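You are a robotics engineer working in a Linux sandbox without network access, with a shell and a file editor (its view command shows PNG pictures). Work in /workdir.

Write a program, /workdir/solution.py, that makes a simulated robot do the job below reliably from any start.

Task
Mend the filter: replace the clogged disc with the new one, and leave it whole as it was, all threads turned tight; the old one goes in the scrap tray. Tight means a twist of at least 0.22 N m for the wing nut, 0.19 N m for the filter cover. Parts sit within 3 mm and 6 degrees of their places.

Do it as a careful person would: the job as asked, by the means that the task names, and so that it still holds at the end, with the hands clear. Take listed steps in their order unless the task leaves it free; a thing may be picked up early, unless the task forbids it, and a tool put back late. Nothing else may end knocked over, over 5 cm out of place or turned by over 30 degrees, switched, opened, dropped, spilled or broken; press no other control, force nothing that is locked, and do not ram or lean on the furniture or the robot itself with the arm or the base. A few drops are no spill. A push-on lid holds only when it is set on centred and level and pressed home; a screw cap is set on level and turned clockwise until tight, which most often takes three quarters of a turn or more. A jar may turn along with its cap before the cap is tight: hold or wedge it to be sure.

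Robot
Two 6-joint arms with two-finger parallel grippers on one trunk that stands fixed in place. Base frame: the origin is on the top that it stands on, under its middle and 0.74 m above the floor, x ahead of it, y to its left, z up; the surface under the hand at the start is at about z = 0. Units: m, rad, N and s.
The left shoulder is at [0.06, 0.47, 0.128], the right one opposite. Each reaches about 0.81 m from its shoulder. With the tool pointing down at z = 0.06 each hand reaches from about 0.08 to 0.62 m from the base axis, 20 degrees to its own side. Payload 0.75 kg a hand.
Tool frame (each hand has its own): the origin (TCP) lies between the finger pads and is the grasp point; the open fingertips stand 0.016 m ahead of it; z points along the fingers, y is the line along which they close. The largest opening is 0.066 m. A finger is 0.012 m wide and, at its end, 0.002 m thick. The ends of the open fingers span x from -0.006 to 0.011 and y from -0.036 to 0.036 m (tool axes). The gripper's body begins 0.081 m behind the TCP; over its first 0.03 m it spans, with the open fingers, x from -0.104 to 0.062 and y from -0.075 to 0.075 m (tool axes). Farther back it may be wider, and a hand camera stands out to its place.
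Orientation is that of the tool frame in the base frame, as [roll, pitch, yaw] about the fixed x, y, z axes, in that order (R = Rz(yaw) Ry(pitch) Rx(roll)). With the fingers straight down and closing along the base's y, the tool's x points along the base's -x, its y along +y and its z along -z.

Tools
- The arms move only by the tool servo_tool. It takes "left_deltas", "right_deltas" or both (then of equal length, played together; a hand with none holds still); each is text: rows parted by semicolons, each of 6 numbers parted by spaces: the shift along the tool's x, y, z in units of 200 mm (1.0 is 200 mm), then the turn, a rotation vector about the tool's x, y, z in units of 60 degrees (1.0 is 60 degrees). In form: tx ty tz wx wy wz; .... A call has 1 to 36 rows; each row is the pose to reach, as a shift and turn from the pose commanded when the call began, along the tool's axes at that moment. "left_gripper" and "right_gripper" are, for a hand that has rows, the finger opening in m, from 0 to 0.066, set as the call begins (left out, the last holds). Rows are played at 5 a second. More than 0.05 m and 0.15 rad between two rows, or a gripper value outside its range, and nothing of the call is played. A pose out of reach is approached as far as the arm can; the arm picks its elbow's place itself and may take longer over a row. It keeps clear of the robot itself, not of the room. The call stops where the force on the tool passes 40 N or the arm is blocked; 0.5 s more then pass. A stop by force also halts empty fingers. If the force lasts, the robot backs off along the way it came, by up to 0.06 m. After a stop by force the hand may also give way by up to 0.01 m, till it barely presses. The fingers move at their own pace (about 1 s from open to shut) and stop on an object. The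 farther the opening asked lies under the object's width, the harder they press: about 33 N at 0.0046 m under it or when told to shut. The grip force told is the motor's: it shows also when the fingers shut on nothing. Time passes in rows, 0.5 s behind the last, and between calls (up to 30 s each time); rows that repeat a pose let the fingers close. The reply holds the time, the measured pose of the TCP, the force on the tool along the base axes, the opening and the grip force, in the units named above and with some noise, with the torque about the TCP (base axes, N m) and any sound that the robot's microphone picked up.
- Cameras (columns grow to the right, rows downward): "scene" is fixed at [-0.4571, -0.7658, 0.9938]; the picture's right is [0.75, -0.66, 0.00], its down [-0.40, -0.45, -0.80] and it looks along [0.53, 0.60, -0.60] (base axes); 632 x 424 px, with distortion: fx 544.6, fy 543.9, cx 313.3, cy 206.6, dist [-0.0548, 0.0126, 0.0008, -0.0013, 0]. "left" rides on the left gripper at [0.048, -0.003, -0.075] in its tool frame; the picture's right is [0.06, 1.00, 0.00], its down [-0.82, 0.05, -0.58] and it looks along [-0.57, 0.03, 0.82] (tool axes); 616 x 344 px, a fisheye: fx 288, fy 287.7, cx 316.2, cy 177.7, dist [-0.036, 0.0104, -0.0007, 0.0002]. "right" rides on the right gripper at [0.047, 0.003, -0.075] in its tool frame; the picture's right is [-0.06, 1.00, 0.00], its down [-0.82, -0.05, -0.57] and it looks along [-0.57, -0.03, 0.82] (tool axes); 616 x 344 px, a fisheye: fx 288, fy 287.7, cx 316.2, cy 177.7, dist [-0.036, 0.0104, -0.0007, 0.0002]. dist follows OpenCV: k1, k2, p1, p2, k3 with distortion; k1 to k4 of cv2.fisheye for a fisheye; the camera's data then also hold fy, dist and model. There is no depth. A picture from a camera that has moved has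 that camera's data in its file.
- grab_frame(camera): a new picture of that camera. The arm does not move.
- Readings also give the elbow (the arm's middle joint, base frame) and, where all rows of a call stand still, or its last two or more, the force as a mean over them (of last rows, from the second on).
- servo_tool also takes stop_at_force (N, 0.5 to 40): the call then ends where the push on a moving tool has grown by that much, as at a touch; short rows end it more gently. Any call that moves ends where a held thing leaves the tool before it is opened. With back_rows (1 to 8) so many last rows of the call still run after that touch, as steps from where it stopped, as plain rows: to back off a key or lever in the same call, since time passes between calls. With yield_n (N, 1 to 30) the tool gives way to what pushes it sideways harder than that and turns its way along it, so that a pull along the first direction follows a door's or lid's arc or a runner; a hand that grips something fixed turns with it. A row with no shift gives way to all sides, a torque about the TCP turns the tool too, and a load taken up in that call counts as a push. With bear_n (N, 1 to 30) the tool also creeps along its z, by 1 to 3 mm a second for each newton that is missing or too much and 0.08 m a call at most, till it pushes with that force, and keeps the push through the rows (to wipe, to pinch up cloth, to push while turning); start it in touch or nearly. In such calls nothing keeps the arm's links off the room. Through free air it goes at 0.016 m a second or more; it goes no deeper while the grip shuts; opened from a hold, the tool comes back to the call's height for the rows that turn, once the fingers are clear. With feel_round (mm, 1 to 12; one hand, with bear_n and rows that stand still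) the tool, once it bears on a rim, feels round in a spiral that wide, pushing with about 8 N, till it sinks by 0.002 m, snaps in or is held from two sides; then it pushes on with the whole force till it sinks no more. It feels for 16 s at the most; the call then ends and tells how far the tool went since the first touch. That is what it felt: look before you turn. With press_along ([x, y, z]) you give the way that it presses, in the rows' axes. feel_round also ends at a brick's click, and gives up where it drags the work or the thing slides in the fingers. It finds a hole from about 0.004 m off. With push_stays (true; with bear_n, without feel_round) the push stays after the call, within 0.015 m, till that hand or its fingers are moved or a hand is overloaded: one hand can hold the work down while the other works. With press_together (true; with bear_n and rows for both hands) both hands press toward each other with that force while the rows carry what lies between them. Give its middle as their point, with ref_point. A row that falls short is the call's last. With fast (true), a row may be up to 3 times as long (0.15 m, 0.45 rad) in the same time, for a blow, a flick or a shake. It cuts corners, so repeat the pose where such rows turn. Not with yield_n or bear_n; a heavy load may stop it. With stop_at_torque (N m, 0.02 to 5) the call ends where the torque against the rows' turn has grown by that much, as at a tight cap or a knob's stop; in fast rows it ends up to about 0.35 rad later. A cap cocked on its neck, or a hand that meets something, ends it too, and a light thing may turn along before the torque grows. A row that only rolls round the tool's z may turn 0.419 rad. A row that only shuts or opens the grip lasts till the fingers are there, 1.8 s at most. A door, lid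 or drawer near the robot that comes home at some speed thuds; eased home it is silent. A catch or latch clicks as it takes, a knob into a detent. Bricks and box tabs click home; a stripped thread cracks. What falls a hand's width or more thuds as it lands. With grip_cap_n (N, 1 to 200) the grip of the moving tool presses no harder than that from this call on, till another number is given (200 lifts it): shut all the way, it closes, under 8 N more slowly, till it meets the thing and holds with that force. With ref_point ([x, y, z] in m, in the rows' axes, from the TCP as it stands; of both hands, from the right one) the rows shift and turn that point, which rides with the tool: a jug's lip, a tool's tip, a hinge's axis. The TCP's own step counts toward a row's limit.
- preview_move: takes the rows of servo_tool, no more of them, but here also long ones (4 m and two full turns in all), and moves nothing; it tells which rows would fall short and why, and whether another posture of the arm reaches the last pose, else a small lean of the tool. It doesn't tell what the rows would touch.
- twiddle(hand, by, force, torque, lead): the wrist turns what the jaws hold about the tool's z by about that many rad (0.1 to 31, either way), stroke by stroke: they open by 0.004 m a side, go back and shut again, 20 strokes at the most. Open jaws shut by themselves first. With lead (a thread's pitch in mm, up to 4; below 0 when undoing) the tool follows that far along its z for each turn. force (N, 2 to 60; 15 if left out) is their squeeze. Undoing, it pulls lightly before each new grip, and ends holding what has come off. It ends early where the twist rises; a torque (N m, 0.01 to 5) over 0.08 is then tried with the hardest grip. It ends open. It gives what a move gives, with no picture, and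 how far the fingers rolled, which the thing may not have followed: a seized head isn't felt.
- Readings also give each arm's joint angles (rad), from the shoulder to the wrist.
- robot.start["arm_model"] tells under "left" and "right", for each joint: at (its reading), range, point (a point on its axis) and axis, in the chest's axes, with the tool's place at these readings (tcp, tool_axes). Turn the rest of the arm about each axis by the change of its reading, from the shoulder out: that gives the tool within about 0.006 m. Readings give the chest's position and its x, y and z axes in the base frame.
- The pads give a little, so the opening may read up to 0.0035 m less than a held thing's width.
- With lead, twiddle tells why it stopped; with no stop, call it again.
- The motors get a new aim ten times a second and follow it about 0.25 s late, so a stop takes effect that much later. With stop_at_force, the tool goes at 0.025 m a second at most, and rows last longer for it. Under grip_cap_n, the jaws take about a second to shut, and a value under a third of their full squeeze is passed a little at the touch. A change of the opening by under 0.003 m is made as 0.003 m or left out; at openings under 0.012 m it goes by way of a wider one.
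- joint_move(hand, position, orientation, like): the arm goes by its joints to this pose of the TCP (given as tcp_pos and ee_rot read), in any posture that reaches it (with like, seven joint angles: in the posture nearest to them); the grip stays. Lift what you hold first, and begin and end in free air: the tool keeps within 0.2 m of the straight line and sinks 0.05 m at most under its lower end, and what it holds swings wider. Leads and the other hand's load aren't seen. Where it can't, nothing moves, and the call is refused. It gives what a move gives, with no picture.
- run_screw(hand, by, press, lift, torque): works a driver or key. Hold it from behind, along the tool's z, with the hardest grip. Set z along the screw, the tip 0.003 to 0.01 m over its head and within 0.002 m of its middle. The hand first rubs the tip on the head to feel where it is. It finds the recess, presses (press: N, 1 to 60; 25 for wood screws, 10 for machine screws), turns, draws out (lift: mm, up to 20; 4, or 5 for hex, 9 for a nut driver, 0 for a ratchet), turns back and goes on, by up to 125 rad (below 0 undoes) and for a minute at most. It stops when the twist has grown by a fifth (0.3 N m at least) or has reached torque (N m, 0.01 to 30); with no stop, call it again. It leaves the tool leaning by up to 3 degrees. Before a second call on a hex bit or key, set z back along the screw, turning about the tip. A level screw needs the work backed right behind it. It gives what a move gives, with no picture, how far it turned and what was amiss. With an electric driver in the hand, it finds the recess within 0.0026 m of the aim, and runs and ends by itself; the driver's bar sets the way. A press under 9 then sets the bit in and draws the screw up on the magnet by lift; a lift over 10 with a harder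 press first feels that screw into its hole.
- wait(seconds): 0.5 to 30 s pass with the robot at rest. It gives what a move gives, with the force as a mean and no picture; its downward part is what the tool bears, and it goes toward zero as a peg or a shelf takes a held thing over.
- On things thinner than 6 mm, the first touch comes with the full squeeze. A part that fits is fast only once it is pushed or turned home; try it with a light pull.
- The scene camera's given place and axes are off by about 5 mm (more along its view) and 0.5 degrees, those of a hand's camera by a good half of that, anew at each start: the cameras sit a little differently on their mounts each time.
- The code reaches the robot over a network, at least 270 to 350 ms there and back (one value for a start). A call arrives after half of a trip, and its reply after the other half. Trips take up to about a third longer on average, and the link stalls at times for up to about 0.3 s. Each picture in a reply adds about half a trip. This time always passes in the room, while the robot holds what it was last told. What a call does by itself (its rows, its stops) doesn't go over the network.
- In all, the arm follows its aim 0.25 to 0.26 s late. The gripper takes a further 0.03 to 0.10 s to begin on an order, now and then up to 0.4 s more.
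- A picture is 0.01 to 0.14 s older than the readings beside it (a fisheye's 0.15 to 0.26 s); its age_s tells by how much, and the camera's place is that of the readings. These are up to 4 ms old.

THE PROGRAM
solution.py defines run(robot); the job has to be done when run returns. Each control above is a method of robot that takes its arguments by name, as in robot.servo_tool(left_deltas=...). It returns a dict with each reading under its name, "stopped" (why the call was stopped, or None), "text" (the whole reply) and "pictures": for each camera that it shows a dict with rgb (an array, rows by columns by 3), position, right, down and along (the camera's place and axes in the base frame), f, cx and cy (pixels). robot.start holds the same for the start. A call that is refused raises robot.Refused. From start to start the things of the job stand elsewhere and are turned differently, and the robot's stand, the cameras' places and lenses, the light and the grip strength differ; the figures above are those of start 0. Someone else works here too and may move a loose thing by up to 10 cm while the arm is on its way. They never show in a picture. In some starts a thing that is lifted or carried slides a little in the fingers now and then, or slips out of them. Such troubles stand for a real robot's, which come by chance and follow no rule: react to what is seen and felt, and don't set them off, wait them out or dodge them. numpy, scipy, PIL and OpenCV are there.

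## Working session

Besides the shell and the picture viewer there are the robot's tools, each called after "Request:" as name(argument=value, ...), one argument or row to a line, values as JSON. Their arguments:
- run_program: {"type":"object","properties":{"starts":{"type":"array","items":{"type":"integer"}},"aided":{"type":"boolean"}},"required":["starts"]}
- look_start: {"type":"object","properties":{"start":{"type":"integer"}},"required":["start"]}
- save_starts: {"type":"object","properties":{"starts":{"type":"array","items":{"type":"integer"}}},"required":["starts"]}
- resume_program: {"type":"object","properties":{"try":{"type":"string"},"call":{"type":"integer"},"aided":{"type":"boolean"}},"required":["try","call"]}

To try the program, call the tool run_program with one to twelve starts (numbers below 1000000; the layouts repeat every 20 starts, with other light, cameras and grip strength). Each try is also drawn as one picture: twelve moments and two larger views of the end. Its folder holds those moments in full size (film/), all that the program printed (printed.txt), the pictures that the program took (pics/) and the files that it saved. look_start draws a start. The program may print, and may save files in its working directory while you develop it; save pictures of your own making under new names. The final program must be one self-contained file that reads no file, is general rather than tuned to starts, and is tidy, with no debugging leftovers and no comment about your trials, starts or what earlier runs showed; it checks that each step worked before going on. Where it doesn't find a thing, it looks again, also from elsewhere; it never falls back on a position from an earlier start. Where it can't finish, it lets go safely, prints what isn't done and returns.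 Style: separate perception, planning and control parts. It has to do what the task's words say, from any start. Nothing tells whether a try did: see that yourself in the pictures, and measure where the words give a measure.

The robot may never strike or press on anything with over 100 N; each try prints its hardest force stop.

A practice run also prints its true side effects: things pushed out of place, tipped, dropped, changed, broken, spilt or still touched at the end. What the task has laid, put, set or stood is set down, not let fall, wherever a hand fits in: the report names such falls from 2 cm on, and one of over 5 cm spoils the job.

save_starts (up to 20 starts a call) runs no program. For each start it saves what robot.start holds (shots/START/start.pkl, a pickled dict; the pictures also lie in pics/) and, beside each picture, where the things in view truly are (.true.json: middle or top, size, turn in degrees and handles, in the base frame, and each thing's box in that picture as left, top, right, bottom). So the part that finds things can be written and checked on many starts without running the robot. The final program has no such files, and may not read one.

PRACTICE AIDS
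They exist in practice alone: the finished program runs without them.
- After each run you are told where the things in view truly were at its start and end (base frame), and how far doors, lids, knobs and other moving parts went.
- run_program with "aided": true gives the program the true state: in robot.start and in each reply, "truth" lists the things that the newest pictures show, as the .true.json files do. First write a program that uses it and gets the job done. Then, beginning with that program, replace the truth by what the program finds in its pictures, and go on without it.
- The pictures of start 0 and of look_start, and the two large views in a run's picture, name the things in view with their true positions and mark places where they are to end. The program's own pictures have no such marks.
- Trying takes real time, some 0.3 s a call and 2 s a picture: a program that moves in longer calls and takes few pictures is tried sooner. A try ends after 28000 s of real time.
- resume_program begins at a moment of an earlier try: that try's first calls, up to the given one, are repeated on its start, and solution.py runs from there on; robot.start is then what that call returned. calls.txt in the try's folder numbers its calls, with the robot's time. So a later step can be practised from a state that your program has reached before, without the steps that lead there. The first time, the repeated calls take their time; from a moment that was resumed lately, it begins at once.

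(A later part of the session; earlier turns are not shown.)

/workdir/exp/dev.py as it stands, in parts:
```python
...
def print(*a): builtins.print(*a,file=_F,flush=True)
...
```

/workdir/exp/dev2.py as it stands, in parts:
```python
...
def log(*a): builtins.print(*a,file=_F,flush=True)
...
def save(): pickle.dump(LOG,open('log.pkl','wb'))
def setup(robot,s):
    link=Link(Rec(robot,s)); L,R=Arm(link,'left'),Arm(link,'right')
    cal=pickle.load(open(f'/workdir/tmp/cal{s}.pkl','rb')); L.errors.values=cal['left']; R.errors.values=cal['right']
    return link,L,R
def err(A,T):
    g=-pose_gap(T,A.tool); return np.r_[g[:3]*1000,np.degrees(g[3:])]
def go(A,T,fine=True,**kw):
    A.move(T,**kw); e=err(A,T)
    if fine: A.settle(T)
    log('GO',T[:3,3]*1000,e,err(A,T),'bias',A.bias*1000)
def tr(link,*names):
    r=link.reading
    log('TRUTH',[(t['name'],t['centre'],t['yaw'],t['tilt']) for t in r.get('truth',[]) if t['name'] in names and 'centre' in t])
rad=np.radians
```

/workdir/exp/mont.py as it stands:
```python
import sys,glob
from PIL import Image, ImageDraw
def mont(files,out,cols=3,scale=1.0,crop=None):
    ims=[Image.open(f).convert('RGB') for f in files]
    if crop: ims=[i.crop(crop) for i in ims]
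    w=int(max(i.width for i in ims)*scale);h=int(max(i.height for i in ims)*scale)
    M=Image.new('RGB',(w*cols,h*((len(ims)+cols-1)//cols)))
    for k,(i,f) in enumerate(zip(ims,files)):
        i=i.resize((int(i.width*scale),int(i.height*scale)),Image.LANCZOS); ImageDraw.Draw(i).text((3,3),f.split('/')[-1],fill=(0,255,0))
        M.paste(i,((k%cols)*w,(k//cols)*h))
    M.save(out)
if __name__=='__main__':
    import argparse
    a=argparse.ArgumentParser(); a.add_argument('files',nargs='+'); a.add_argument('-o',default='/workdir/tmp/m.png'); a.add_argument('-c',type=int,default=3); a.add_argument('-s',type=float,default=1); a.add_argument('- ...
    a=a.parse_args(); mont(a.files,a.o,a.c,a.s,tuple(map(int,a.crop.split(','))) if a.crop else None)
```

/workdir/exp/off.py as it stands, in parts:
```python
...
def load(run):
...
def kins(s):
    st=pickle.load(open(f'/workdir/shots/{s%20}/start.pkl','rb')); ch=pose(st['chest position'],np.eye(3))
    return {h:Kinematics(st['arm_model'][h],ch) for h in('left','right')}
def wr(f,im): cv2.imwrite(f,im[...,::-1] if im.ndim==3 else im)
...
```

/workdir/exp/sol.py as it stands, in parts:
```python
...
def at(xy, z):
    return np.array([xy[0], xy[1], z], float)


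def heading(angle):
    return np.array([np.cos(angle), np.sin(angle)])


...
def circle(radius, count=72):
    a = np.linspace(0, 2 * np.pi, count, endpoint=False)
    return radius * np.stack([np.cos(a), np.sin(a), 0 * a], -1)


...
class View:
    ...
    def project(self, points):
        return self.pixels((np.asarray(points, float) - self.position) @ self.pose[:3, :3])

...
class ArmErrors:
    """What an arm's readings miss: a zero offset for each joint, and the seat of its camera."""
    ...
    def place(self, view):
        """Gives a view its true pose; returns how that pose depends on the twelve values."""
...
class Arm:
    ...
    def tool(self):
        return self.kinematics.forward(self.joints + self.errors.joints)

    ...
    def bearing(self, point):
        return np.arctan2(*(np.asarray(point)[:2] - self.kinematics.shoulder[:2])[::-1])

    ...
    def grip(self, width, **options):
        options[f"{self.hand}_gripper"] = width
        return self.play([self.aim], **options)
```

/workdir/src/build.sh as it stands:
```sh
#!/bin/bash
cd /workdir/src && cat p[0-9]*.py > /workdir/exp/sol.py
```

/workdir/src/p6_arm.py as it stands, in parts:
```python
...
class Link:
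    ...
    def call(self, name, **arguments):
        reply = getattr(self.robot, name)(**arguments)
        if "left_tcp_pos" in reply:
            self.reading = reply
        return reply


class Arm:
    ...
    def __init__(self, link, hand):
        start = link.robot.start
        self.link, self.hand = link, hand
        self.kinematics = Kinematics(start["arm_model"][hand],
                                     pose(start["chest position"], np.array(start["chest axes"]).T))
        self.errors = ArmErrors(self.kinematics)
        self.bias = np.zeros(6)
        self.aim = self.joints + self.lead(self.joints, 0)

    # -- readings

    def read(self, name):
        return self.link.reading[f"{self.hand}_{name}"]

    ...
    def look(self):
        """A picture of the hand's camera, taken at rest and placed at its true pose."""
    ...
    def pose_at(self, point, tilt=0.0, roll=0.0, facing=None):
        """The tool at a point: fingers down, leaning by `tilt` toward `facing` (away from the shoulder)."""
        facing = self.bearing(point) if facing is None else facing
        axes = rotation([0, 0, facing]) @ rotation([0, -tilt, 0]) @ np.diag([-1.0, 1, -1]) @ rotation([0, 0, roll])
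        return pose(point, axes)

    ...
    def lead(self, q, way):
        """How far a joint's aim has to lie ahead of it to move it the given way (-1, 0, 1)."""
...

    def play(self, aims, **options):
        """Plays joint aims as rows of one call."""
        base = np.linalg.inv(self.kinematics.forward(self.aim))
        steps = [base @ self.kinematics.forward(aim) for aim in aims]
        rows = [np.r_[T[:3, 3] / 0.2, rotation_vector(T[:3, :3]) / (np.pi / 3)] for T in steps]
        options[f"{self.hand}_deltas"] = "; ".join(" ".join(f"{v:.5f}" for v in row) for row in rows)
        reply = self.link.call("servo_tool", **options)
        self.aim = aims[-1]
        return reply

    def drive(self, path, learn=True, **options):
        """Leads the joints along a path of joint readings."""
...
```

View /workdir/start0/pics/000_scene.png

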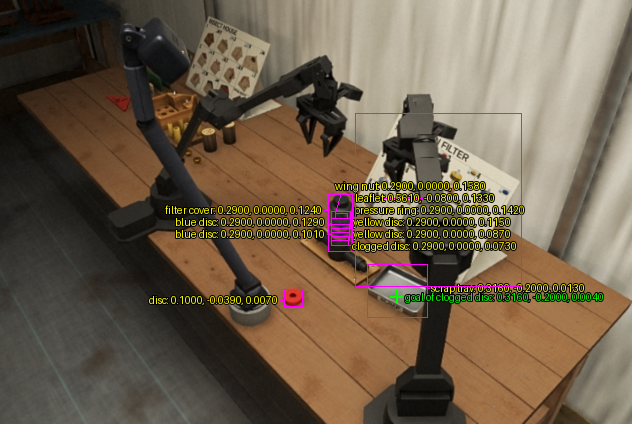

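```bash
cd /workdir; ls shots/15 shots/15/*; python3 - <<'E'
import json,glob
for s in range(20):
    T={}
    for f in glob.glob(f'shots/{s}/**/*.true.json',recursive=True):
        d=json.load(open(f)); d=d if isinstance(d,list) else d.get('things',d)
        for t in d: T[(t['name'],tuple(t.get('centre',t.get('top',[]))))]=t
    print(s,[(k[0][:6],k[1][2]) for k in sorted(T,key=lambda k:k[1][2]) if 'disc' in k[0] or 'nut' in k[0] or 'ring' in k[0]])
    if s==0:
        for t in T.values(): print(t)
E
python3 exp/mont.py runs/006_start15/pics/0{12,17,23}_left.png runs/006_start15/pics/0{19,25,37}_right.png -c 2 -s 1.3
```

```text
shots/15/start.pkl

shots/15:
pics
start.pkl

shots/15/pics:
000_left.json
000_left.png
000_left.true.json
000_right.json
000_right.png
000_right.true.json
000_scene.json
000_scene.png
000_scene.true.json
0 [('disc', 0.007), ('clogge', 0.073), ('yellow', 0.087), ('blue d', 0.101), ('yellow', 0.115), ('blue d', 0.129), ('pressu', 0.142), ('wing n', 0.158)]
{'name': 'disc', 'centre': [0.1, -0.039, 0.007], 'size': [0.046, 0.046, 0.014], 'yaw': 150.0, 'tilt': 0, 'foot_top_z': [0.0, 0.014], 'box': [185, -97, 236, -55]}
{'name': 'yellow disc', 'centre': [0.29, 0.0, 0.087], 'size': [0.046, 0.046, 0.014], 'yaw': -90.0, 'tilt': 0, 'foot_top_z': [0.08, 0.094]}
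{'name': 'blue disc', 'centre': [0.29, 0.0, 0.101], 'size': [0.046, 0.046, 0.014], 'yaw': -90.0, 'tilt': 0, 'foot_top_z': [0.094, 0.108], 'box': [220, 37, 256, 75]}
{'name': 'yellow disc', 'centre': [0.29, 0.0, 0.115], 'size': [0.046, 0.046, 0.014], 'yaw': -90.0, 'tilt': 0, 'foot_top_z': [0.108, 0.122], 'box': [220, 39, 254, 78]}
{'name': 'blue disc', 'centre': [0.29, 0.0, 0.129], 'size': [0.046, 0.046, 0.014], 'yaw': -90.0, 'tilt': 0, 'foot_top_z': [0.122, 0.136], 'box': [215, 41, 251, 79]}
{'name': 'pressure ring', 'centre': [0.29, 0.0, 0.142], 'size': [0.046, 0.046, 0.012], 'yaw': -90.0, 'tilt': 0, 'foot_top_z': [0.136, 0.148], 'box': [220, 43, 249, 76]}
{'name': 'wing nut', 'centre': [0.29, 0.0, 0.158], 'size': [0.042, 0.028, 0.02], 'yaw': -90.0, 'tilt': 0, 'foot_top_z': [0.148, 0.168]}
{'name': 'filter cover', 'centre': [0.29, 0.0, 0.124], 'size': [0.06, 0.06, 0.148], 'yaw': -90.0, 'tilt': 0, 'foot_top_z': [0.05, 0.198], 'box': [172, 27, 267, 117]}
{'name': 'clogged disc', 'centre': [0.29, 0.0, 0.073], 'size': [0.046, 0.046, 0.014], 'yaw': -90.0, 'tilt': 0, 'foot_top_z': [0.066, 0.08]}
{'name': 'scrap tray', 'top': [0.316, -0.2, 0.004], 'size': [0.13, 0.1], 'yaw': -78.0}
{'name': 'scrap tray', 'centre': [0.316, -0.2, 0.013], 'size': [0.14, 0.11, 0.025], 'yaw': -78.0, 'tilt': 0, 'foot_top_z': [0.0, 0.025], 'box': [78, 30, 184, 136]}
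{'name': 'leaflet', 'centre': [0.561, -0.08, 0.133], 'size': [0.42, 0.193, 0.265], 'yaw': -95.0, 'tilt': 0, 'foot_top_z': [0.0, 0.265], 'box': [78, 160, 363, 365]}
1 [('disc', 0.007), ('thumb ', 0.009), ('thumb ', 0.009), ('clogge', 0.073), ('yellow', 0.087), ('blue d', 0.101), ('yellow', 0.115), ('blue d', 0.129), ('pressu', 0.142), ('wing n', 0.158)]
2 [('disc', 0.007), ('clogge', 0.073), ('yellow', 0.087), ('blue d', 0.101), ('yellow', 0.115), ('blue d', 0.129), ('pressu', 0.142), ('wing n', 0.158)]
3 [('disc', 0.007), ('thumb ', 0.009), ('thumb ', 0.009), ('clogge', 0.073), ('yellow', 0.087), ('blue d', 0.101), ('yellow', 0.115), ('blue d', 0.129), ('pressu', 0.142), ('wing n', 0.158)]
4 [('disc', 0.007), ('clogge', 0.073), ('yellow', 0.087), ('blue d', 0.101), ('yellow', 0.115), ('blue d', 0.129), ('pressu', 0.142), ('wing n', 0.158)]
5 [('disc', 0.007), ('clogge', 0.073), ('yellow', 0.087), ('blue d', 0.101), ('yellow', 0.115), ('blue d', 0.129), ('pressu', 0.142), ('wing n', 0.158)]
6 [('disc', 0.007), ('thumb ', 0.009), ('thumb ', 0.009), ('clogge', 0.073), ('yellow', 0.087), ('blue d', 0.101), ('yellow', 0.115), ('blue d', 0.129), ('pressu', 0.142), ('wing n', 0.158)]
7 [('disc', 0.007), ('clogge', 0.073), ('yellow', 0.087), ('blue d', 0.101), ('yellow', 0.115), ('blue d', 0.129), ('pressu', 0.142), ('wing n', 0.158)]
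8 [('disc', 0.007), ('thumb ', 0.009), ('thumb ', 0.009), ('clogge', 0.073), ('yellow', 0.087), ('blue d', 0.101), ('yellow', 0.115), ('blue d', 0.129), ('pressu', 0.142), ('wing n', 0.158)]
9 [('disc', 0.007), ('clogge', 0.073), ('yellow', 0.087), ('blue d', 0.101), ('yellow', 0.115), ('blue d', 0.129), ('pressu', 0.142), ('wing n', 0.158)]
10 [('disc', 0.007), ('thumb ', 0.009), ('thumb ', 0.009), ('clogge', 0.073), ('yellow', 0.087), ('blue d', 0.101), ('yellow', 0.115), ('blue d', 0.129), ('pressu', 0.142), ('wing n', 0.158)]
11 [('disc', 0.007), ('clogge', 0.073), ('yellow', 0.087), ('blue d', 0.101), ('yellow', 0.115), ('blue d', 0.129), ('pressu', 0.142), ('wing n', 0.158)]
12 [('disc', 0.007), ('clogge', 0.073), ('yellow', 0.087), ('blue d', 0.101), ('yellow', 0.115), ('blue d', 0.129), ('pressu', 0.142), ('wing n', 0.158)]
13 [('disc', 0.007), ('thumb ', 0.009), ('thumb ', 0.009), ('clogge', 0.073), ('yellow', 0.087), ('blue d', 0.101), ('yellow', 0.115), ('blue d', 0.129), ('pressu', 0.142), ('wing n', 0.158)]
14 [('disc', 0.007), ('clogge', 0.073), ('yellow', 0.087), ('blue d', 0.101), ('yellow', 0.115), ('blue d', 0.129), ('pressu', 0.142), ('wing n', 0.158)]
15 [('disc', 0.007), ('clogge', 0.073), ('yellow', 0.087), ('blue d', 0.101), ('yellow', 0.115), ('blue d', 0.129), ('pressu', 0.142), ('wing n', 0.158)]
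16 [('disc', 0.007), ('thumb ', 0.009), ('clogge', 0.073), ('yellow', 0.087), ('blue d', 0.101), ('yellow', 0.115), ('blue d', 0.129), ('pressu', 0.142), ('wing n', 0.158)]
17 [('disc', 0.007), ('clogge', 0.073), ('yellow', 0.087), ('blue d', 0.101), ('yellow', 0.115), ('blue d', 0.129), ('pressu', 0.142), ('wing n', 0.158)]
18 [('disc', 0.007), ('thumb ', 0.009), ('thumb ', 0.009), ('clogge', 0.073), ('yellow', 0.087), ('blue d', 0.101), ('yellow', 0.115), ('blue d', 0.129), ('pressu', 0.142), ('wing n', 0.158)]
19 [('disc', 0.007), ('clogge', 0.073), ('yellow', 0.087), ('blue d', 0.101), ('yellow', 0.115), ('blue d', 0.129), ('pressu', 0.142), ('wing n', 0.158)]
```

View /workdir/tmp/m.png

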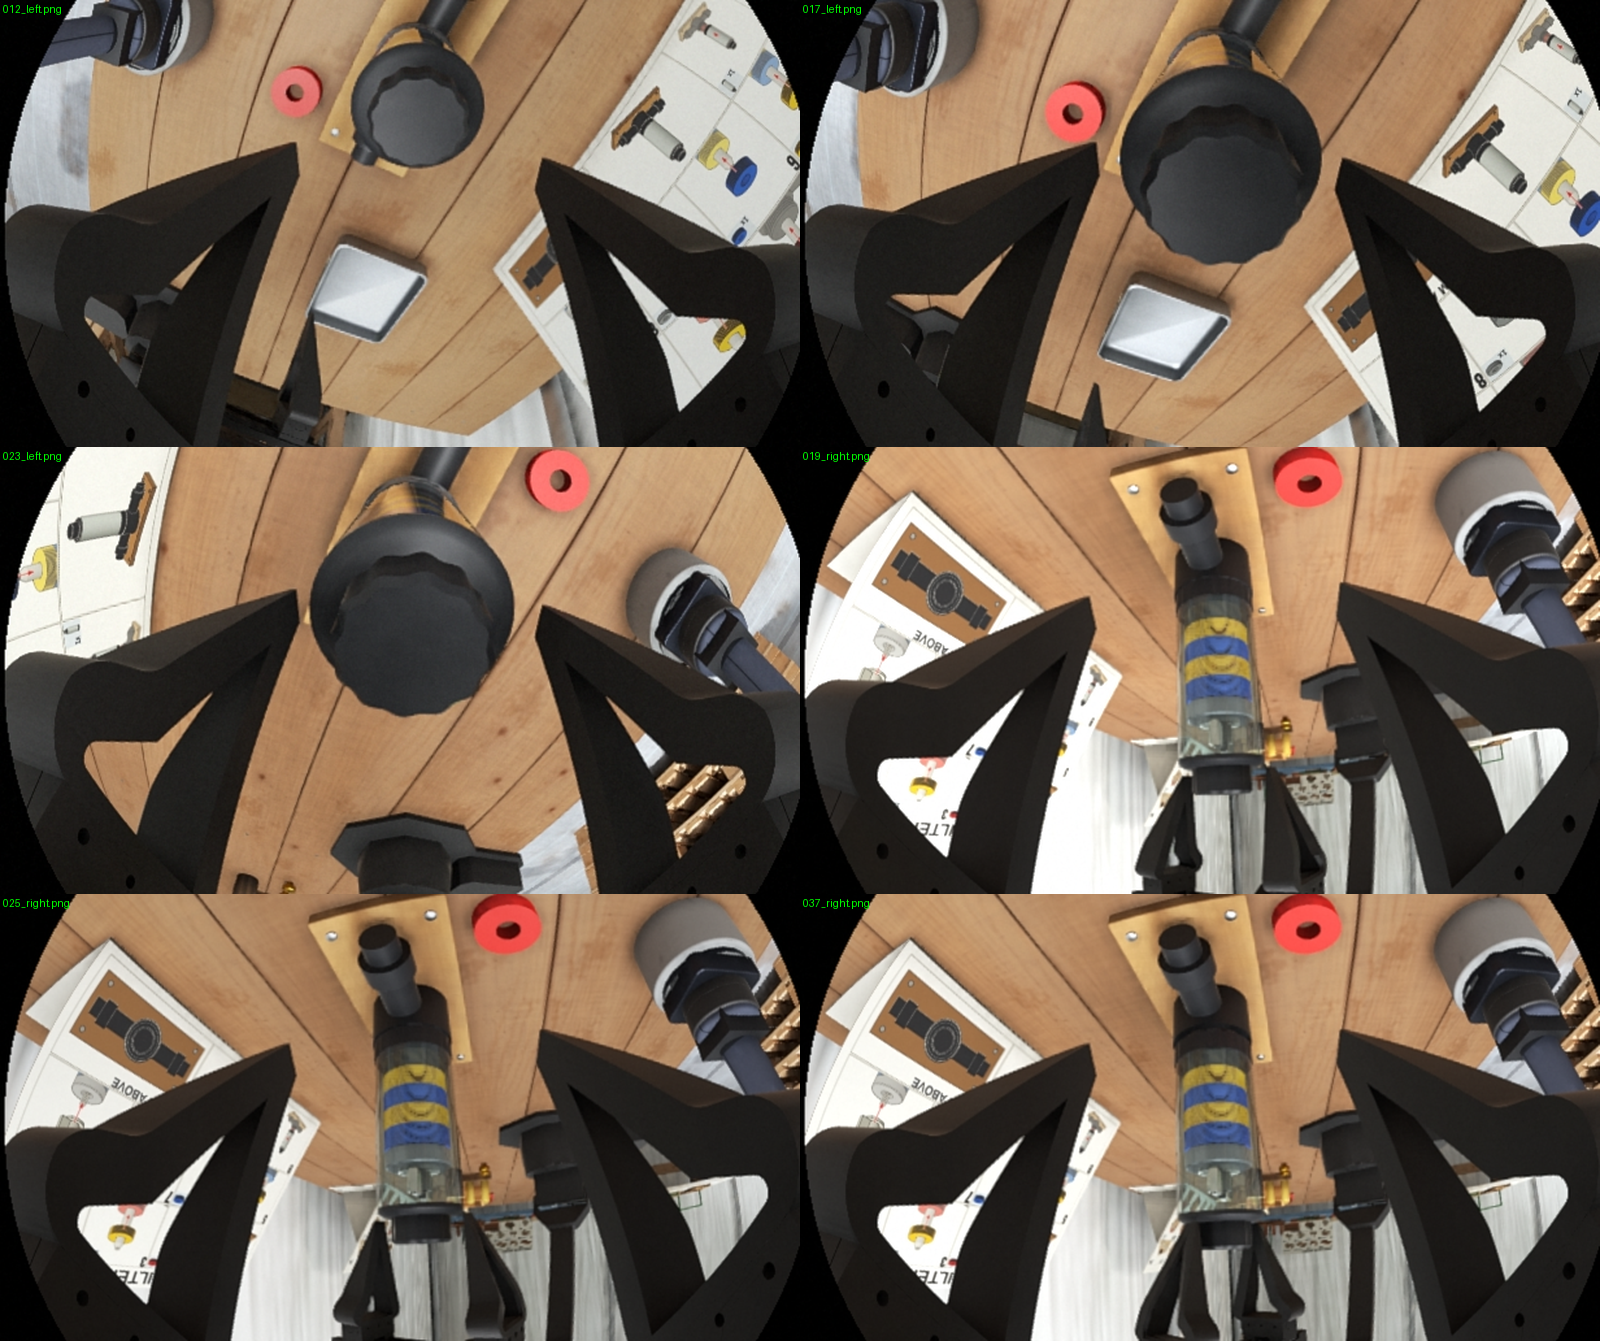

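```bash
cd /workdir; tail -8 runs/006_start15/calls.txt; cat runs/006_start15/printed.txt | tail -20
python3 - <<'E'
import re
s=open('/workdir/src/p6_arm.py').read()
s=s.replace("""        self.aim = self.joints + self.lead(self.joints, 0)

    # -- readings""","""        self.resume()

    # -- readings""")
s=s.replace("""    def play(self, aims, **options):""","""    def resume(self):
        \"\"\"Takes up the arm where something else than the rows has left it.\"\"\"
        self.aim = self.joints + self.lead(self.joints, 0)

    def play(self, aims, **options):""")
s=s.replace("""        self.aim = aims[-1]
        return reply""","""        self.aim = aims[-1]
        if reply["stopped"]:
            self.resume()
        return reply""")
s+='''    def twiddle(self, **options):
        reply = self.link.call("twiddle", hand=self.hand, **options)
        self.resume()
        return reply


'''
open('/workdir/src/p6_arm.py','w').write(s)
E
src/build.sh
cat > solution.py <<'E'
import sys; sys.path.insert(0,'/workdir/exp')
from dev2 import *
def run(robot):
  try:
    link,L,R=setup(robot,15); f=[0.24,0.05]
    for i in range(3):
        r=L.twiddle(by=-3.0,force=30,lead=-3)
        log(err(L,L.pose_at(at(f,0.199))),{k:v for k,v in r.items() if k not in('text','truth') and not k.startswith(('left','right','chest'))})
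        R.look(); tr(link,'filter cover')
        if L.width<0.045: break
  finally: save()
E
```

```text
22 168.3 s wait
23 168.7 s grab_frame
24 200.2 s twiddle
25 201.6 s wait
26 202.0 s grab_frame
27 224.4 s twiddle
28 225.8 s wait
29 226.2 s grab_frame
```

Request:
resume_program(
  try="006_start15",
  call=28,
  aided=true,
)

```text
start 15: the program ran to its end; ended at 323 s after 9 calls; force stops 0; side effects: none; picture: runs/007_start15/film.png
truly, at the start (base frame, m): disc middle [0.158, -0.024, 0.007], turned -144.0 degrees; yellow disc middle [0.24, 0.05, 0.087], turned -90.0 degrees; blue disc middle [0.24, 0.05, 0.101], turned -90.0 degrees; yellow disc middle [0.24, 0.05, 0.115], turned -90.0 degrees; blue disc middle [0.24, 0.05, 0.129], turned -90.0 degrees; pressure ring middle [0.24, 0.05, 0.142], turned -90.0 degrees; wing nut middle [0.24, 0.05, 0.158], turned -90.0 degrees; filter cover middle [0.24, 0.05, 0.124], turned -90.0 degrees; clogged disc middle [0.24, 0.05, 0.073], turned -90.0 degrees; scrap tray top [0.31, -0.22, 0.004], turned -90.0 degrees; scrap tray middle [0.31, -0.22, 0.013], turned -90.0 degrees; leaflet middle [0.53, 0.089, 0.133], turned -90.0 degrees
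truly, at the end (base frame, m): disc middle [0.158, -0.024, 0.007], turned -144.0 degrees; yellow disc middle [0.24, 0.05, 0.087], turned -90.0 degrees; blue disc middle [0.24, 0.05, 0.101], turned -90.0 degrees; yellow disc middle [0.24, 0.05, 0.115], turned -90.0 degrees; blue disc middle [0.24, 0.05, 0.129], turned -90.0 degrees; pressure ring middle [0.24, 0.05, 0.142], turned -90.0 degrees; wing nut middle [0.24, 0.05, 0.158], turned -90.0 degrees; filter cover middle [0.24, 0.05, 0.132], turned -169.0 degrees; clogged disc middle [0.24, 0.05, 0.073], turned -90.0 degrees; scrap tray top [0.31, -0.22, 0.004], turned -90.0 degrees; scrap tray middle [0.31, -0.22, 0.013], turned -90.0 degrees; leaflet middle [0.53, 0.089, 0.133], turned -90.0 degrees
```

```bash
cd /workdir; cat runs/007_start15/trace.txt; cat runs/007_start15/calls.txt | tail -12
```

```text
  #1 twiddle l {'by': -3.0, 'force': 30, 'lead': -3} t=259.4 p=[239.2  53.3 205.1] F=[-1.6, 3.4, -1.8] Mz=0.03 w=0.0659 g=0.1 q6=1.525  fingers rolled: -3.002 strokes: 3
[ 0.3  0.2  6.  -0.5 -0.  89.8] {'stopped': None, 't': 259.4, 'fingers rolled': -3.002, 'strokes': 3, 'pictures': {}}
TRUTH [('filter cover', [0.24, 0.05, 0.131], -20.0, 0)]
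  #4 twiddle l {'by': -3.0, 'force': 30, 'lead': -3} t=280.3 p=[238.9  52.8 206.7] F=[-2.1, 5.2, -2.2] Mz=0.08 w=0.0572 g=0.1 q6=2.409  fingers rolled: -3.002 strokes: 2
[ -0.   -0.3   7.6  -0.6   0.4 140.4] {'stopped': None, 't': 280.3, 'fingers rolled': -3.002, 'strokes': 2, 'pictures': {}}
TRUTH [('filter cover', [0.24, 0.05, 0.132], 150.0, 0)]
  #7 twiddle l {'by': -3.0, 'force': 30, 'lead': -3} t=320.9 p=[238.3  54.2 239. ] F=[-1.3, 3.3, -3.9] Mz=-0.01 w=0.0659 g=0.0 q6=1.709 the force on the tool changed by as much as was asked; the commanded pose is now the measured one stopped: the force on the tool changed by as much as was asked; the commanded pose is now the measured one fingers rolled: -0.716 strokes: 1
[ -0.8   1.1  40.   -0.8  -0.2 100.2] {'stopped': 'the force on the tool changed by as much as was asked; the commanded pose is now the measured one', 't': 320.9, 'fingers rolled': -0.716, 'strokes': 1, 'pictures': {}}
TRUTH [('filter cover', [0.24, 0.05, 0.132], -169.0, 0)]
26 202.0 s grab_frame
27 224.4 s twiddle
28 225.8 s wait
29 259.4 s twiddle
30 260.7 s wait
31 261.1 s grab_frame
32 280.3 s twiddle
33 281.7 s wait
34 282.1 s grab_frame
35 320.9 s twiddle
36 322.3 s wait
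37 322.7 s grab_frame
```

View /workdir/runs/007_start15/film.png

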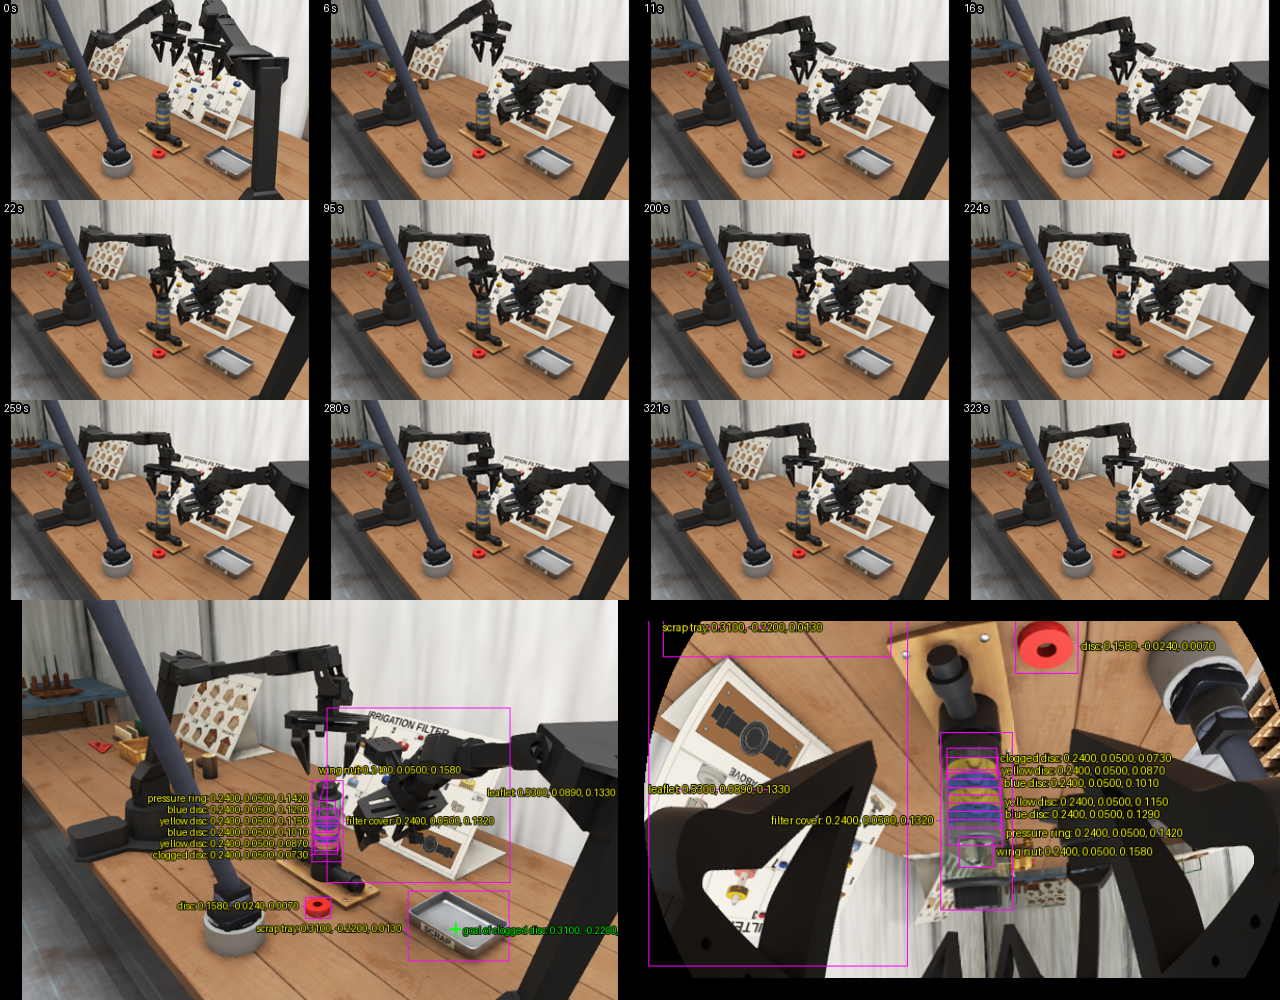

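```bash
cd /workdir; ls runs/007_start15/film runs/007_start15/pics; python3 - <<'E'
import pickle
L=pickle.load(open('runs/007_start15/log.pkl','rb'))
print(L[6][3]['text'])
E
```

```text
runs/007_start15/film:
00_0s.png
01_6s.png
02_11s.png
03_16s.png
04_22s.png
05_95s.png
06_200s.png
07_224s.png
08_259s.png
09_280s.png
10_321s.png
11_323s.png

runs/007_start15/pics:
041_right.json
041_right.png
045_right.json
045_right.png
049_right.json
049_right.png
t: 320.9
left_tcp_pos: [0.2383, 0.0542, 0.239]
left_ee_rot: [3.126, -0.049, -2.583]
left_ft_force: [-1.3, 3.3, -3.9]
left_moment: [-0.21, -0.04, -0.01]
left_grip_width: 0.0659
left_grasp_force: 0.0
left_joint angles: [1.143, 0.347, 0.0, 1.061, 0.051, 1.742, 1.709]
left_elbow: [0.125, 0.326, 0.3899]
right_tcp_pos: [0.2077, -0.1183, 0.1684]
right_ee_rot: [-3.088, 0.607, -1.67]
right_ft_force: [-0.6, -0.3, 1.0]
right_moment: [-0.07, 0.03, 0.0]
right_grip_width: 0.0659
right_grasp_force: 0.0
right_joint angles: [1.089, -0.234, 0.0, 2.15, 0.271, 0.654, -0.532]
right_elbow: [0.0551, -0.4802, 0.4339]
chest position: [-0.0001, 0.0002, 0.1278]
chest axes: [[1.0, 0.0, 0.0], [0.0, 1.0, 0.0], [0.0, 0.0, 1.0]]
stopped: the force on the tool changed by as much as was asked; the commanded pose is now the measured one
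fingers rolled: -0.716
strokes: 1
```

```bash
cd /workdir; cat > solution.py <<'E'
import sys; sys.path.insert(0,'/workdir/exp')
from dev2 import *
def run(robot):
  try:
    link,L,R=setup(robot,15); f=np.array([0.24,0.05])
    go(L,L.pose_at(at(f,0.24)))
    go(L,L.pose_at(at(f,0.207)),step=0.01)
    L.grip(0.0,grip_cap_n=30)
    R.look(); tr(link,'filter cover')
    z=L.tool[2,3]
    go(L,L.pose_at(at(f,z+0.008)),False,step=0.004)
    R.look(); tr(link,'filter cover')
    free=L.tool[2,3]-z>0.005
    go(L,L.pose_at(at(f,z)),False,step=0.004)
    if not free:
        go(L,L.pose_at(at(f,z+0.001),roll=-2.5),False,turn=0.3)
        R.look(); tr(link,'filter cover')
    L.grip(0.06)
    R.look(); tr(link,'filter cover')
    go(L,L.pose_at(at(f,0.235)),False)
    g=f-0.003*heading(L.bearing(f)); t=rad(30)
    go(L,L.pose_at(at(g,0.235),t))
    L.look()
    go(L,L.pose_at(at(g,0.208),t),step=0.01)
    L.look(); R.look()
    L.grip(0.0,grip_cap_n=30)
    L.look(); R.look(); tr(link,'filter cover')
    for z in (0.23,0.26,0.30,0.34):
        go(L,L.pose_at(at(g,z),t),False,step=0.008)
        R.look(); tr(link,'filter cover','wing nut')
    L.look()
    p=np.array([0.14,0.27])
    go(L,L.pose_at(at(p,0.34),t),False)
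    go(L,L.pose_at(at(p,0.17),t),False)
    L.look(); tr(link,'filter cover')
    go(L,L.pose_at(at(p,0.146),t),False,step=0.005)
    L.look(); tr(link,'filter cover')
    L.grip(0.06)
    L.look(); tr(link,'filter cover')
    go(L,L.pose_at(at(p,0.25),t),False)
    L.look(); tr(link,'filter cover')
    go(L,L.pose_at(at(f,0.24)))
    L.look(); 
    go(L,L.pose_at(at(f,0.20)))
    L.look(); R.look()
  finally: save()
E
```

```text
(no output)
```

Request:
resume_program(
  try="007_start15",
  call=36,
  aided=true,
)

```text
start 15: the program ran to its end; ended at 441 s after 82 calls; force stops 0; side effects: none; picture: runs/008_start15/film.png
truly, at the start (base frame, m): disc middle [0.158, -0.024, 0.007], turned -144.0 degrees; yellow disc middle [0.24, 0.05, 0.087], turned -90.0 degrees; blue disc middle [0.24, 0.05, 0.101], turned -90.0 degrees; yellow disc middle [0.24, 0.05, 0.115], turned -90.0 degrees; blue disc middle [0.24, 0.05, 0.129], turned -90.0 degrees; pressure ring middle [0.24, 0.05, 0.142], turned -90.0 degrees; wing nut middle [0.24, 0.05, 0.158], turned -90.0 degrees; filter cover middle [0.24, 0.05, 0.124], turned -90.0 degrees; clogged disc middle [0.24, 0.05, 0.073], turned -90.0 degrees; scrap tray top [0.31, -0.22, 0.004], turned -90.0 degrees; scrap tray middle [0.31, -0.22, 0.013], turned -90.0 degrees; leaflet middle [0.53, 0.089, 0.133], turned -90.0 degrees
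truly, at the end (base frame, m): disc middle [0.158, -0.024, 0.007], turned -144.0 degrees; yellow disc middle [0.24, 0.05, 0.087], turned -90.0 degrees; blue disc middle [0.24, 0.05, 0.101], turned -90.0 degrees; yellow disc middle [0.24, 0.05, 0.115], turned -90.0 degrees; blue disc middle [0.24, 0.05, 0.129], turned -90.0 degrees; pressure ring middle [0.24, 0.05, 0.142], turned -90.0 degrees; wing nut middle [0.24, 0.05, 0.158], turned -90.0 degrees; filter cover middle [0.139, 0.264, 0.074], turned -26.0 degrees; clogged disc middle [0.24, 0.05, 0.073], turned -90.0 degrees; scrap tray top [0.31, -0.22, 0.004], turned -90.0 degrees; scrap tray middle [0.31, -0.22, 0.013], turned -90.0 degrees; leaflet middle [0.53, 0.089, 0.133], turned -90.0 degrees
```

```bash
cd /workdir; grep -v "^  #.*{} t=" runs/008_start15/trace.txt | cut -c1-200; ls runs/008_start15/pics | grep png | tr '\n' ' '
```

```text
GO [240.  50. 240.] [-0.6  0.8  4.1 -0.3 -0.1  0.4] [-0.4  0.4  0.2  0.1  0.1  0.1] bias [ 0.4  4.7  2.5 -0.3 -4.5 -7.8]
GO [240.  50. 207.] [-0.2 -0.3 -1.8 -0.   0.  -0.2] [ 0.6 -1.3  0.4 -0.2 -0.1 -0.4] bias [ 0.4  4.2  5.6  0.4 -3.6 -2.6]
  #9 servo_tool l {'grip_cap_n': 30, 'left_gripper': 0.0} t=338.8 p=[240.3  51.3 207.7] F=[-2.2, 3.3, 1.1] Mz=0.03 w=0.0372 g=33.3 q6=-0.049 
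TRUTH [('filter cover', [0.24, 0.05, 0.132], -169.0, 0)]
GO [240.   50.  215.6] [ 1.3 -1.8 -8.1  0.3  0.1 -0.1] [ 1.3 -1.8 -8.1  0.3  0.1 -0.1] bias [ 0.4  4.2 -3.2  0.4  9.4 -0.9]
TRUTH [('filter cover', [0.24, 0.05, 0.132], -169.0, 0)]
GO [240.   50.  207.6] [ 1.2 -1.5  0.1 -0.2 -0.2  0.1] [ 1.2 -1.5  0.1 -0.2 -0.2  0.1] bias [ 0.4  1.6  0.9  0.4 11.9 -1.6]
GO [240.   50.  208.6] [0.9 2.9 0.  0.5 0.1 0.3] [0.9 2.9 0.  0.5 0.1 0.3] bias [ 0.4  3.2 -1.6  1.4  4.4 -3.1]
TRUTH [('filter cover', [0.24, 0.05, 0.133], -25.0, 0)]
  #19 servo_tool l {'left_gripper': 0.06} t=351.9 p=[238.7  56.4 209.6] F=[4.9, -11.3, 3.0] Mz=0.0 w=0.0602 g=0.0 q6=2.459 
TRUTH [('filter cover', [0.24, 0.05, 0.133], -25.0, 0)]
GO [240.  50. 235.] [-2.7 -0.1  2.4  0.1  0.2 -0. ] [-2.7 -0.1  2.4  0.1  0.2 -0. ] bias [-2.9  3.4  4.6 -0.7 -4.1 -7. ]
GO [238.8  52.8 235. ] [ 0.8  1.3 -1.9  0.6 -0.2  0. ] [ 1.   0.4  1.7 -0.1 -0.3 -0.1] bias [ -2.9   4.7   3.3   9.8  -2.5 -11.9]
GO [238.8  52.8 208. ] [-1.1  0.1 -0.5 -0.3  0.1  0.1] [ 0.6 -0.2  0.8 -0.1 -0.1  0.1] bias [ -3.9   7.5   2.3   9.2  -0.7 -15.9]
  #37 servo_tool l {'grip_cap_n': 30, 'left_gripper': 0.0} t=380.2 p=[241.9  56.5 207.9] F=[-1.7, 2.2, 0.4] Mz=0.0 w=0.0374 g=33.2 q6=-0.054 
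TRUTH [('filter cover', [0.241, 0.05, 0.133], -25.0, 0)]
GO [238.8  52.8 230. ] [ 0.3 -0.5 -3.   0.6 -0.  -0.1] [ 0.3 -0.5 -3.   0.6 -0.  -0.1] bias [ -5.    1.3   4.    9.2  -3.6 -16.5]
TRUTH [('wing nut', [0.24, 0.05, 0.158], -90.0, 0), ('filter cover', [0.239, 0.05, 0.151], -25.0, 1)]
GO [238.8  52.8 260. ] [ 0.5  0.7 -1.2  0.1  0.4  0.1] [ 0.5  0.7 -1.2  0.1  0.4  0.1] bias [ -1.7   0.6   2.8   3.6  -4.9 -16.5]
TRUTH [('wing nut', [0.24, 0.05, 0.158], -90.0, 0), ('filter cover', [0.239, 0.051, 0.183], -25.0, 1)]
GO [238.8  52.8 300. ] [ 0.   0.2  2.4 -0.1 -0.4 -0.1] [ 0.   0.2  2.4 -0.1 -0.4 -0.1] bias [ -3.    2.5   5.7   7.1  -5.7 -16.3]
TRUTH [('wing nut', [0.24, 0.05, 0.158], -90.0, 0), ('filter cover', [0.239, 0.05, 0.226], -25.0, 0)]
GO [238.8  52.8 340. ] [-1.2  0.2 -0.2  0.  -0.  -0.2] [-1.2  0.2 -0.2  0.  -0.  -0.2] bias [ -4.3   4.6   2.6   5.9  -4.8 -14.4]
TRUTH [('wing nut', [0.24, 0.05, 0.158], -90.0, 0), ('filter cover', [0.238, 0.05, 0.264], -25.0, 1)]
GO [140. 270. 340.] [-1.3 -1.6 -2.4  0.9  0.2 -0.1] [-1.3 -1.6 -2.4  0.9  0.2 -0.1] bias [-16.7  -3.4   3.4  12.1 -10.2 -23.4]
GO [140. 270. 170.] [ 0.6  0.7  0.8 -0.1 -0.3  0. ] [ 0.6  0.7  0.8 -0.1 -0.3  0. ] bias [-16.2   0.2   3.4  15.6 -11.4 -23.8]
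TRUTH [('filter cover', [0.139, 0.267, 0.095], -26.0, 1)]
GO [140. 270. 146.] [ 0.3  0.   4.2 -0.8 -0.5  0.2] [ 0.3  0.   4.2 -0.8 -0.5  0.2] bias [-16.2  11.7   6.1  15.6 -13.3 -23.8]
TRUTH [('filter cover', [0.139, 0.266, 0.074], -26.0, 1)]
  #63 servo_tool l {'left_gripper': 0.06} t=416.0 p=[136.6 271.3 148.5] F=[1.0, 2.0, -0.5] Mz=0.01 w=0.0604 g=0.0 q6=-0.031 
TRUTH [('filter cover', [0.139, 0.264, 0.074], -26.0, 0)]
GO [140. 270. 250.] [-0.2 -1.7  1.5 -0.5 -0.2 -0.2] [-0.2 -1.7  1.5 -0.5 -0.2 -0.2] bias [-18.8  12.2   7.1  15.1  -6.9 -24.2]
TRUTH [('filter cover', [0.139, 0.264, 0.074], -26.0, 0)]
GO [240.  50. 240.] [ 6.   2.  -4.1 -0.1  0.7  0.1] [ 0.7  0.3 -1.   0.   0.5  0.1] bias [  1.3   5.2   6.1   0.8 -10.1  -7. ]
GO [240.  50. 200.] [-0.7 -0.9 -3.   0.   0.1 -0.2] [ 0.4 -0.4  0.6 -0.2 -0.1  0.3] bias [-0.   4.2  2.2  1.5 -1.6 -7. ]
062_right.png 065_right.png 069_right.png 072_right.png 082_left.png 086_left.png 088_right.png 092_left.png 094_right.png 097_right.png 100_right.png 103_right.png 106_right.png 109_left.png 113_left.png 116_left.png 119_left.png 122_left.png 128_left.png 135_left.png 137_right.png 
```

```bash
cd /workdir; P=runs/008_start15/pics; python3 exp/mont.py $P/092_left.png $P/094_right.png $P/106_right.png $P/116_left.png $P/128_left.png $P/135_left.png -c 2 -s 1.3
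```

```text
(no output)
```

View /workdir/tmp/m.png

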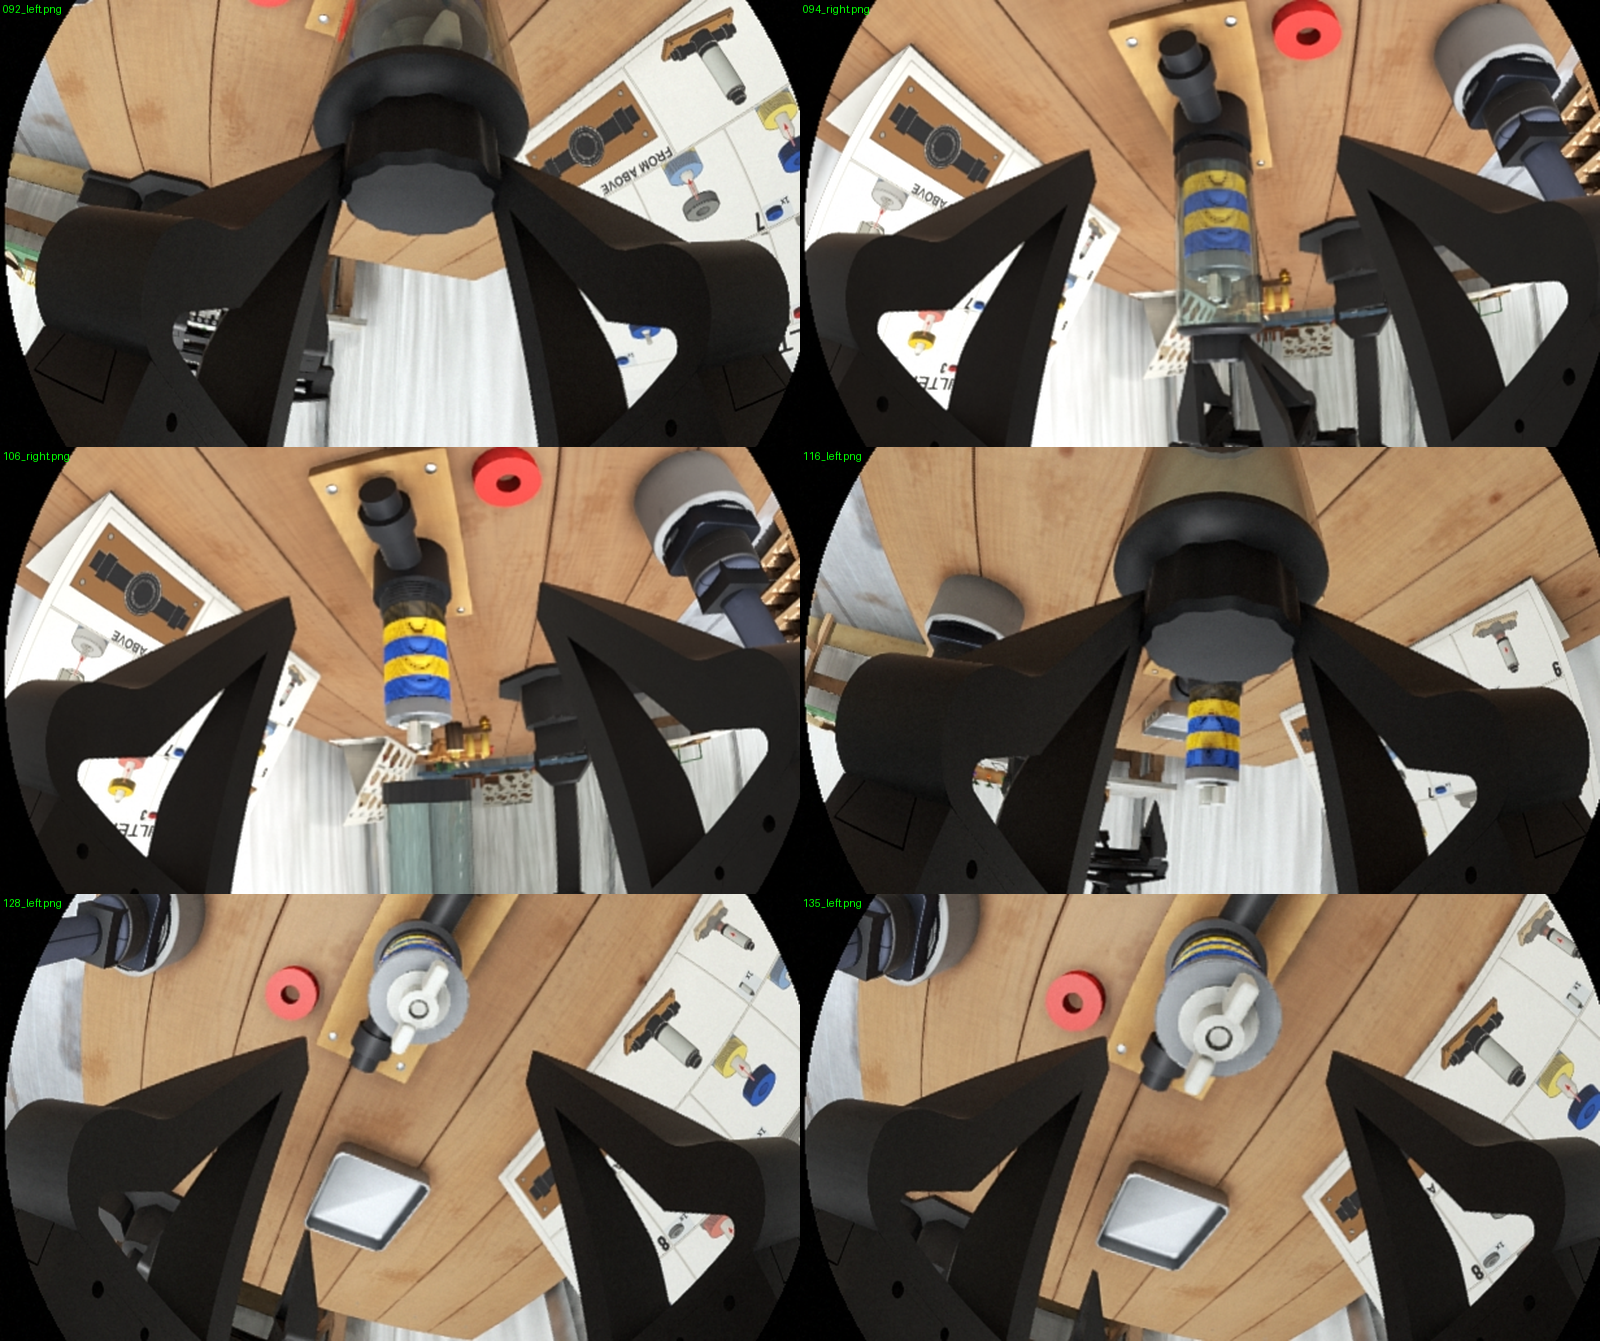

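```bash
cd /workdir/exp; cat >> off.py <<'E'
def placed(run,s):
    V=load(run); K=kins(s); cal=pickle.load(open(f'/workdir/tmp/cal{s}.pkl','rb'))
    for v in V:
        if v.hand in K:
            E=ArmErrors(K[v.hand]); E.values=cal[v.hand]; E.place(v)
    return V
def zoom(v,P,size=0.035,n=500,curves=(),gamma=1.0):
    """virtual pinhole view towards P, upright"""
    P=np.asarray(P,float); d=P-v.position; D=np.linalg.norm(d); d/=D
    up=np.array([0,0,1.]) if abs(d[2])<0.95 else np.array([1.,0,0])
    r=np.cross(d,up); r/=np.linalg.norm(r); u=np.cross(r,d)
    a=np.linspace(-size,size,n); G=P+a[None,:,None]*r-a[:,None,None]*u
    uv=v.project(G).astype(np.float32); im=cv2.remap(v.rgb,uv[...,0],uv[...,1],cv2.INTER_CUBIC)
    im=np.ascontiguousarray((255*(im/255.)**gamma).astype(np.uint8))
    for i,c in enumerate(curves):
        c=np.asarray(c,float).reshape(-1,3)-v.position; c=c*D/(c@d)[:,None]
        for x,y in zip(c@r,-(c@u)):
            cv2.circle(im,(int((x+size)/2/size*(n-1)*16),int((y+size)/2/size*(n-1)*16)),16,[(0,255,0),(255,0,255),(0,255,255),(255,255,0)][i%4],-1,cv2.LINE_AA,4)
    return im
def tile(ims,c,f='/workdir/tmp/m.png'):
    ims=list(ims)+[np.zeros_like(ims[0])]*(-len(ims)%c)
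    wr(f,np.vstack([np.hstack(ims[i:i+c]) for i in range(0,len(ims),c)]))
E
cat > t.py <<'E'
from off import *
V=placed('008',15); f=[0.24,0.05]
cur=[circle(0.023,36)+at(f,0.148),circle(0.006,12)+at(f,0.168),circle(0.014,24)+at(f,0.152)]
print([(v.hand[0],v.i) for v in V])
tile([zoom(V[k],at(f,0.155),0.032,500,cur if j else ()) for j in (0,1) for k in (-2,-3,12)],3)
E
python3 t.py
```

```text
[('r', 11), ('r', 14), ('r', 18), ('r', 21), ('l', 30), ('l', 34), ('r', 36), ('l', 39), ('r', 41), ('r', 44), ('r', 47), ('r', 50), ('r', 53), ('l', 55), ('l', 59), ('l', 62), ('l', 65), ('l', 68), ('l', 73), ('l', 80), ('r', 82)]
```

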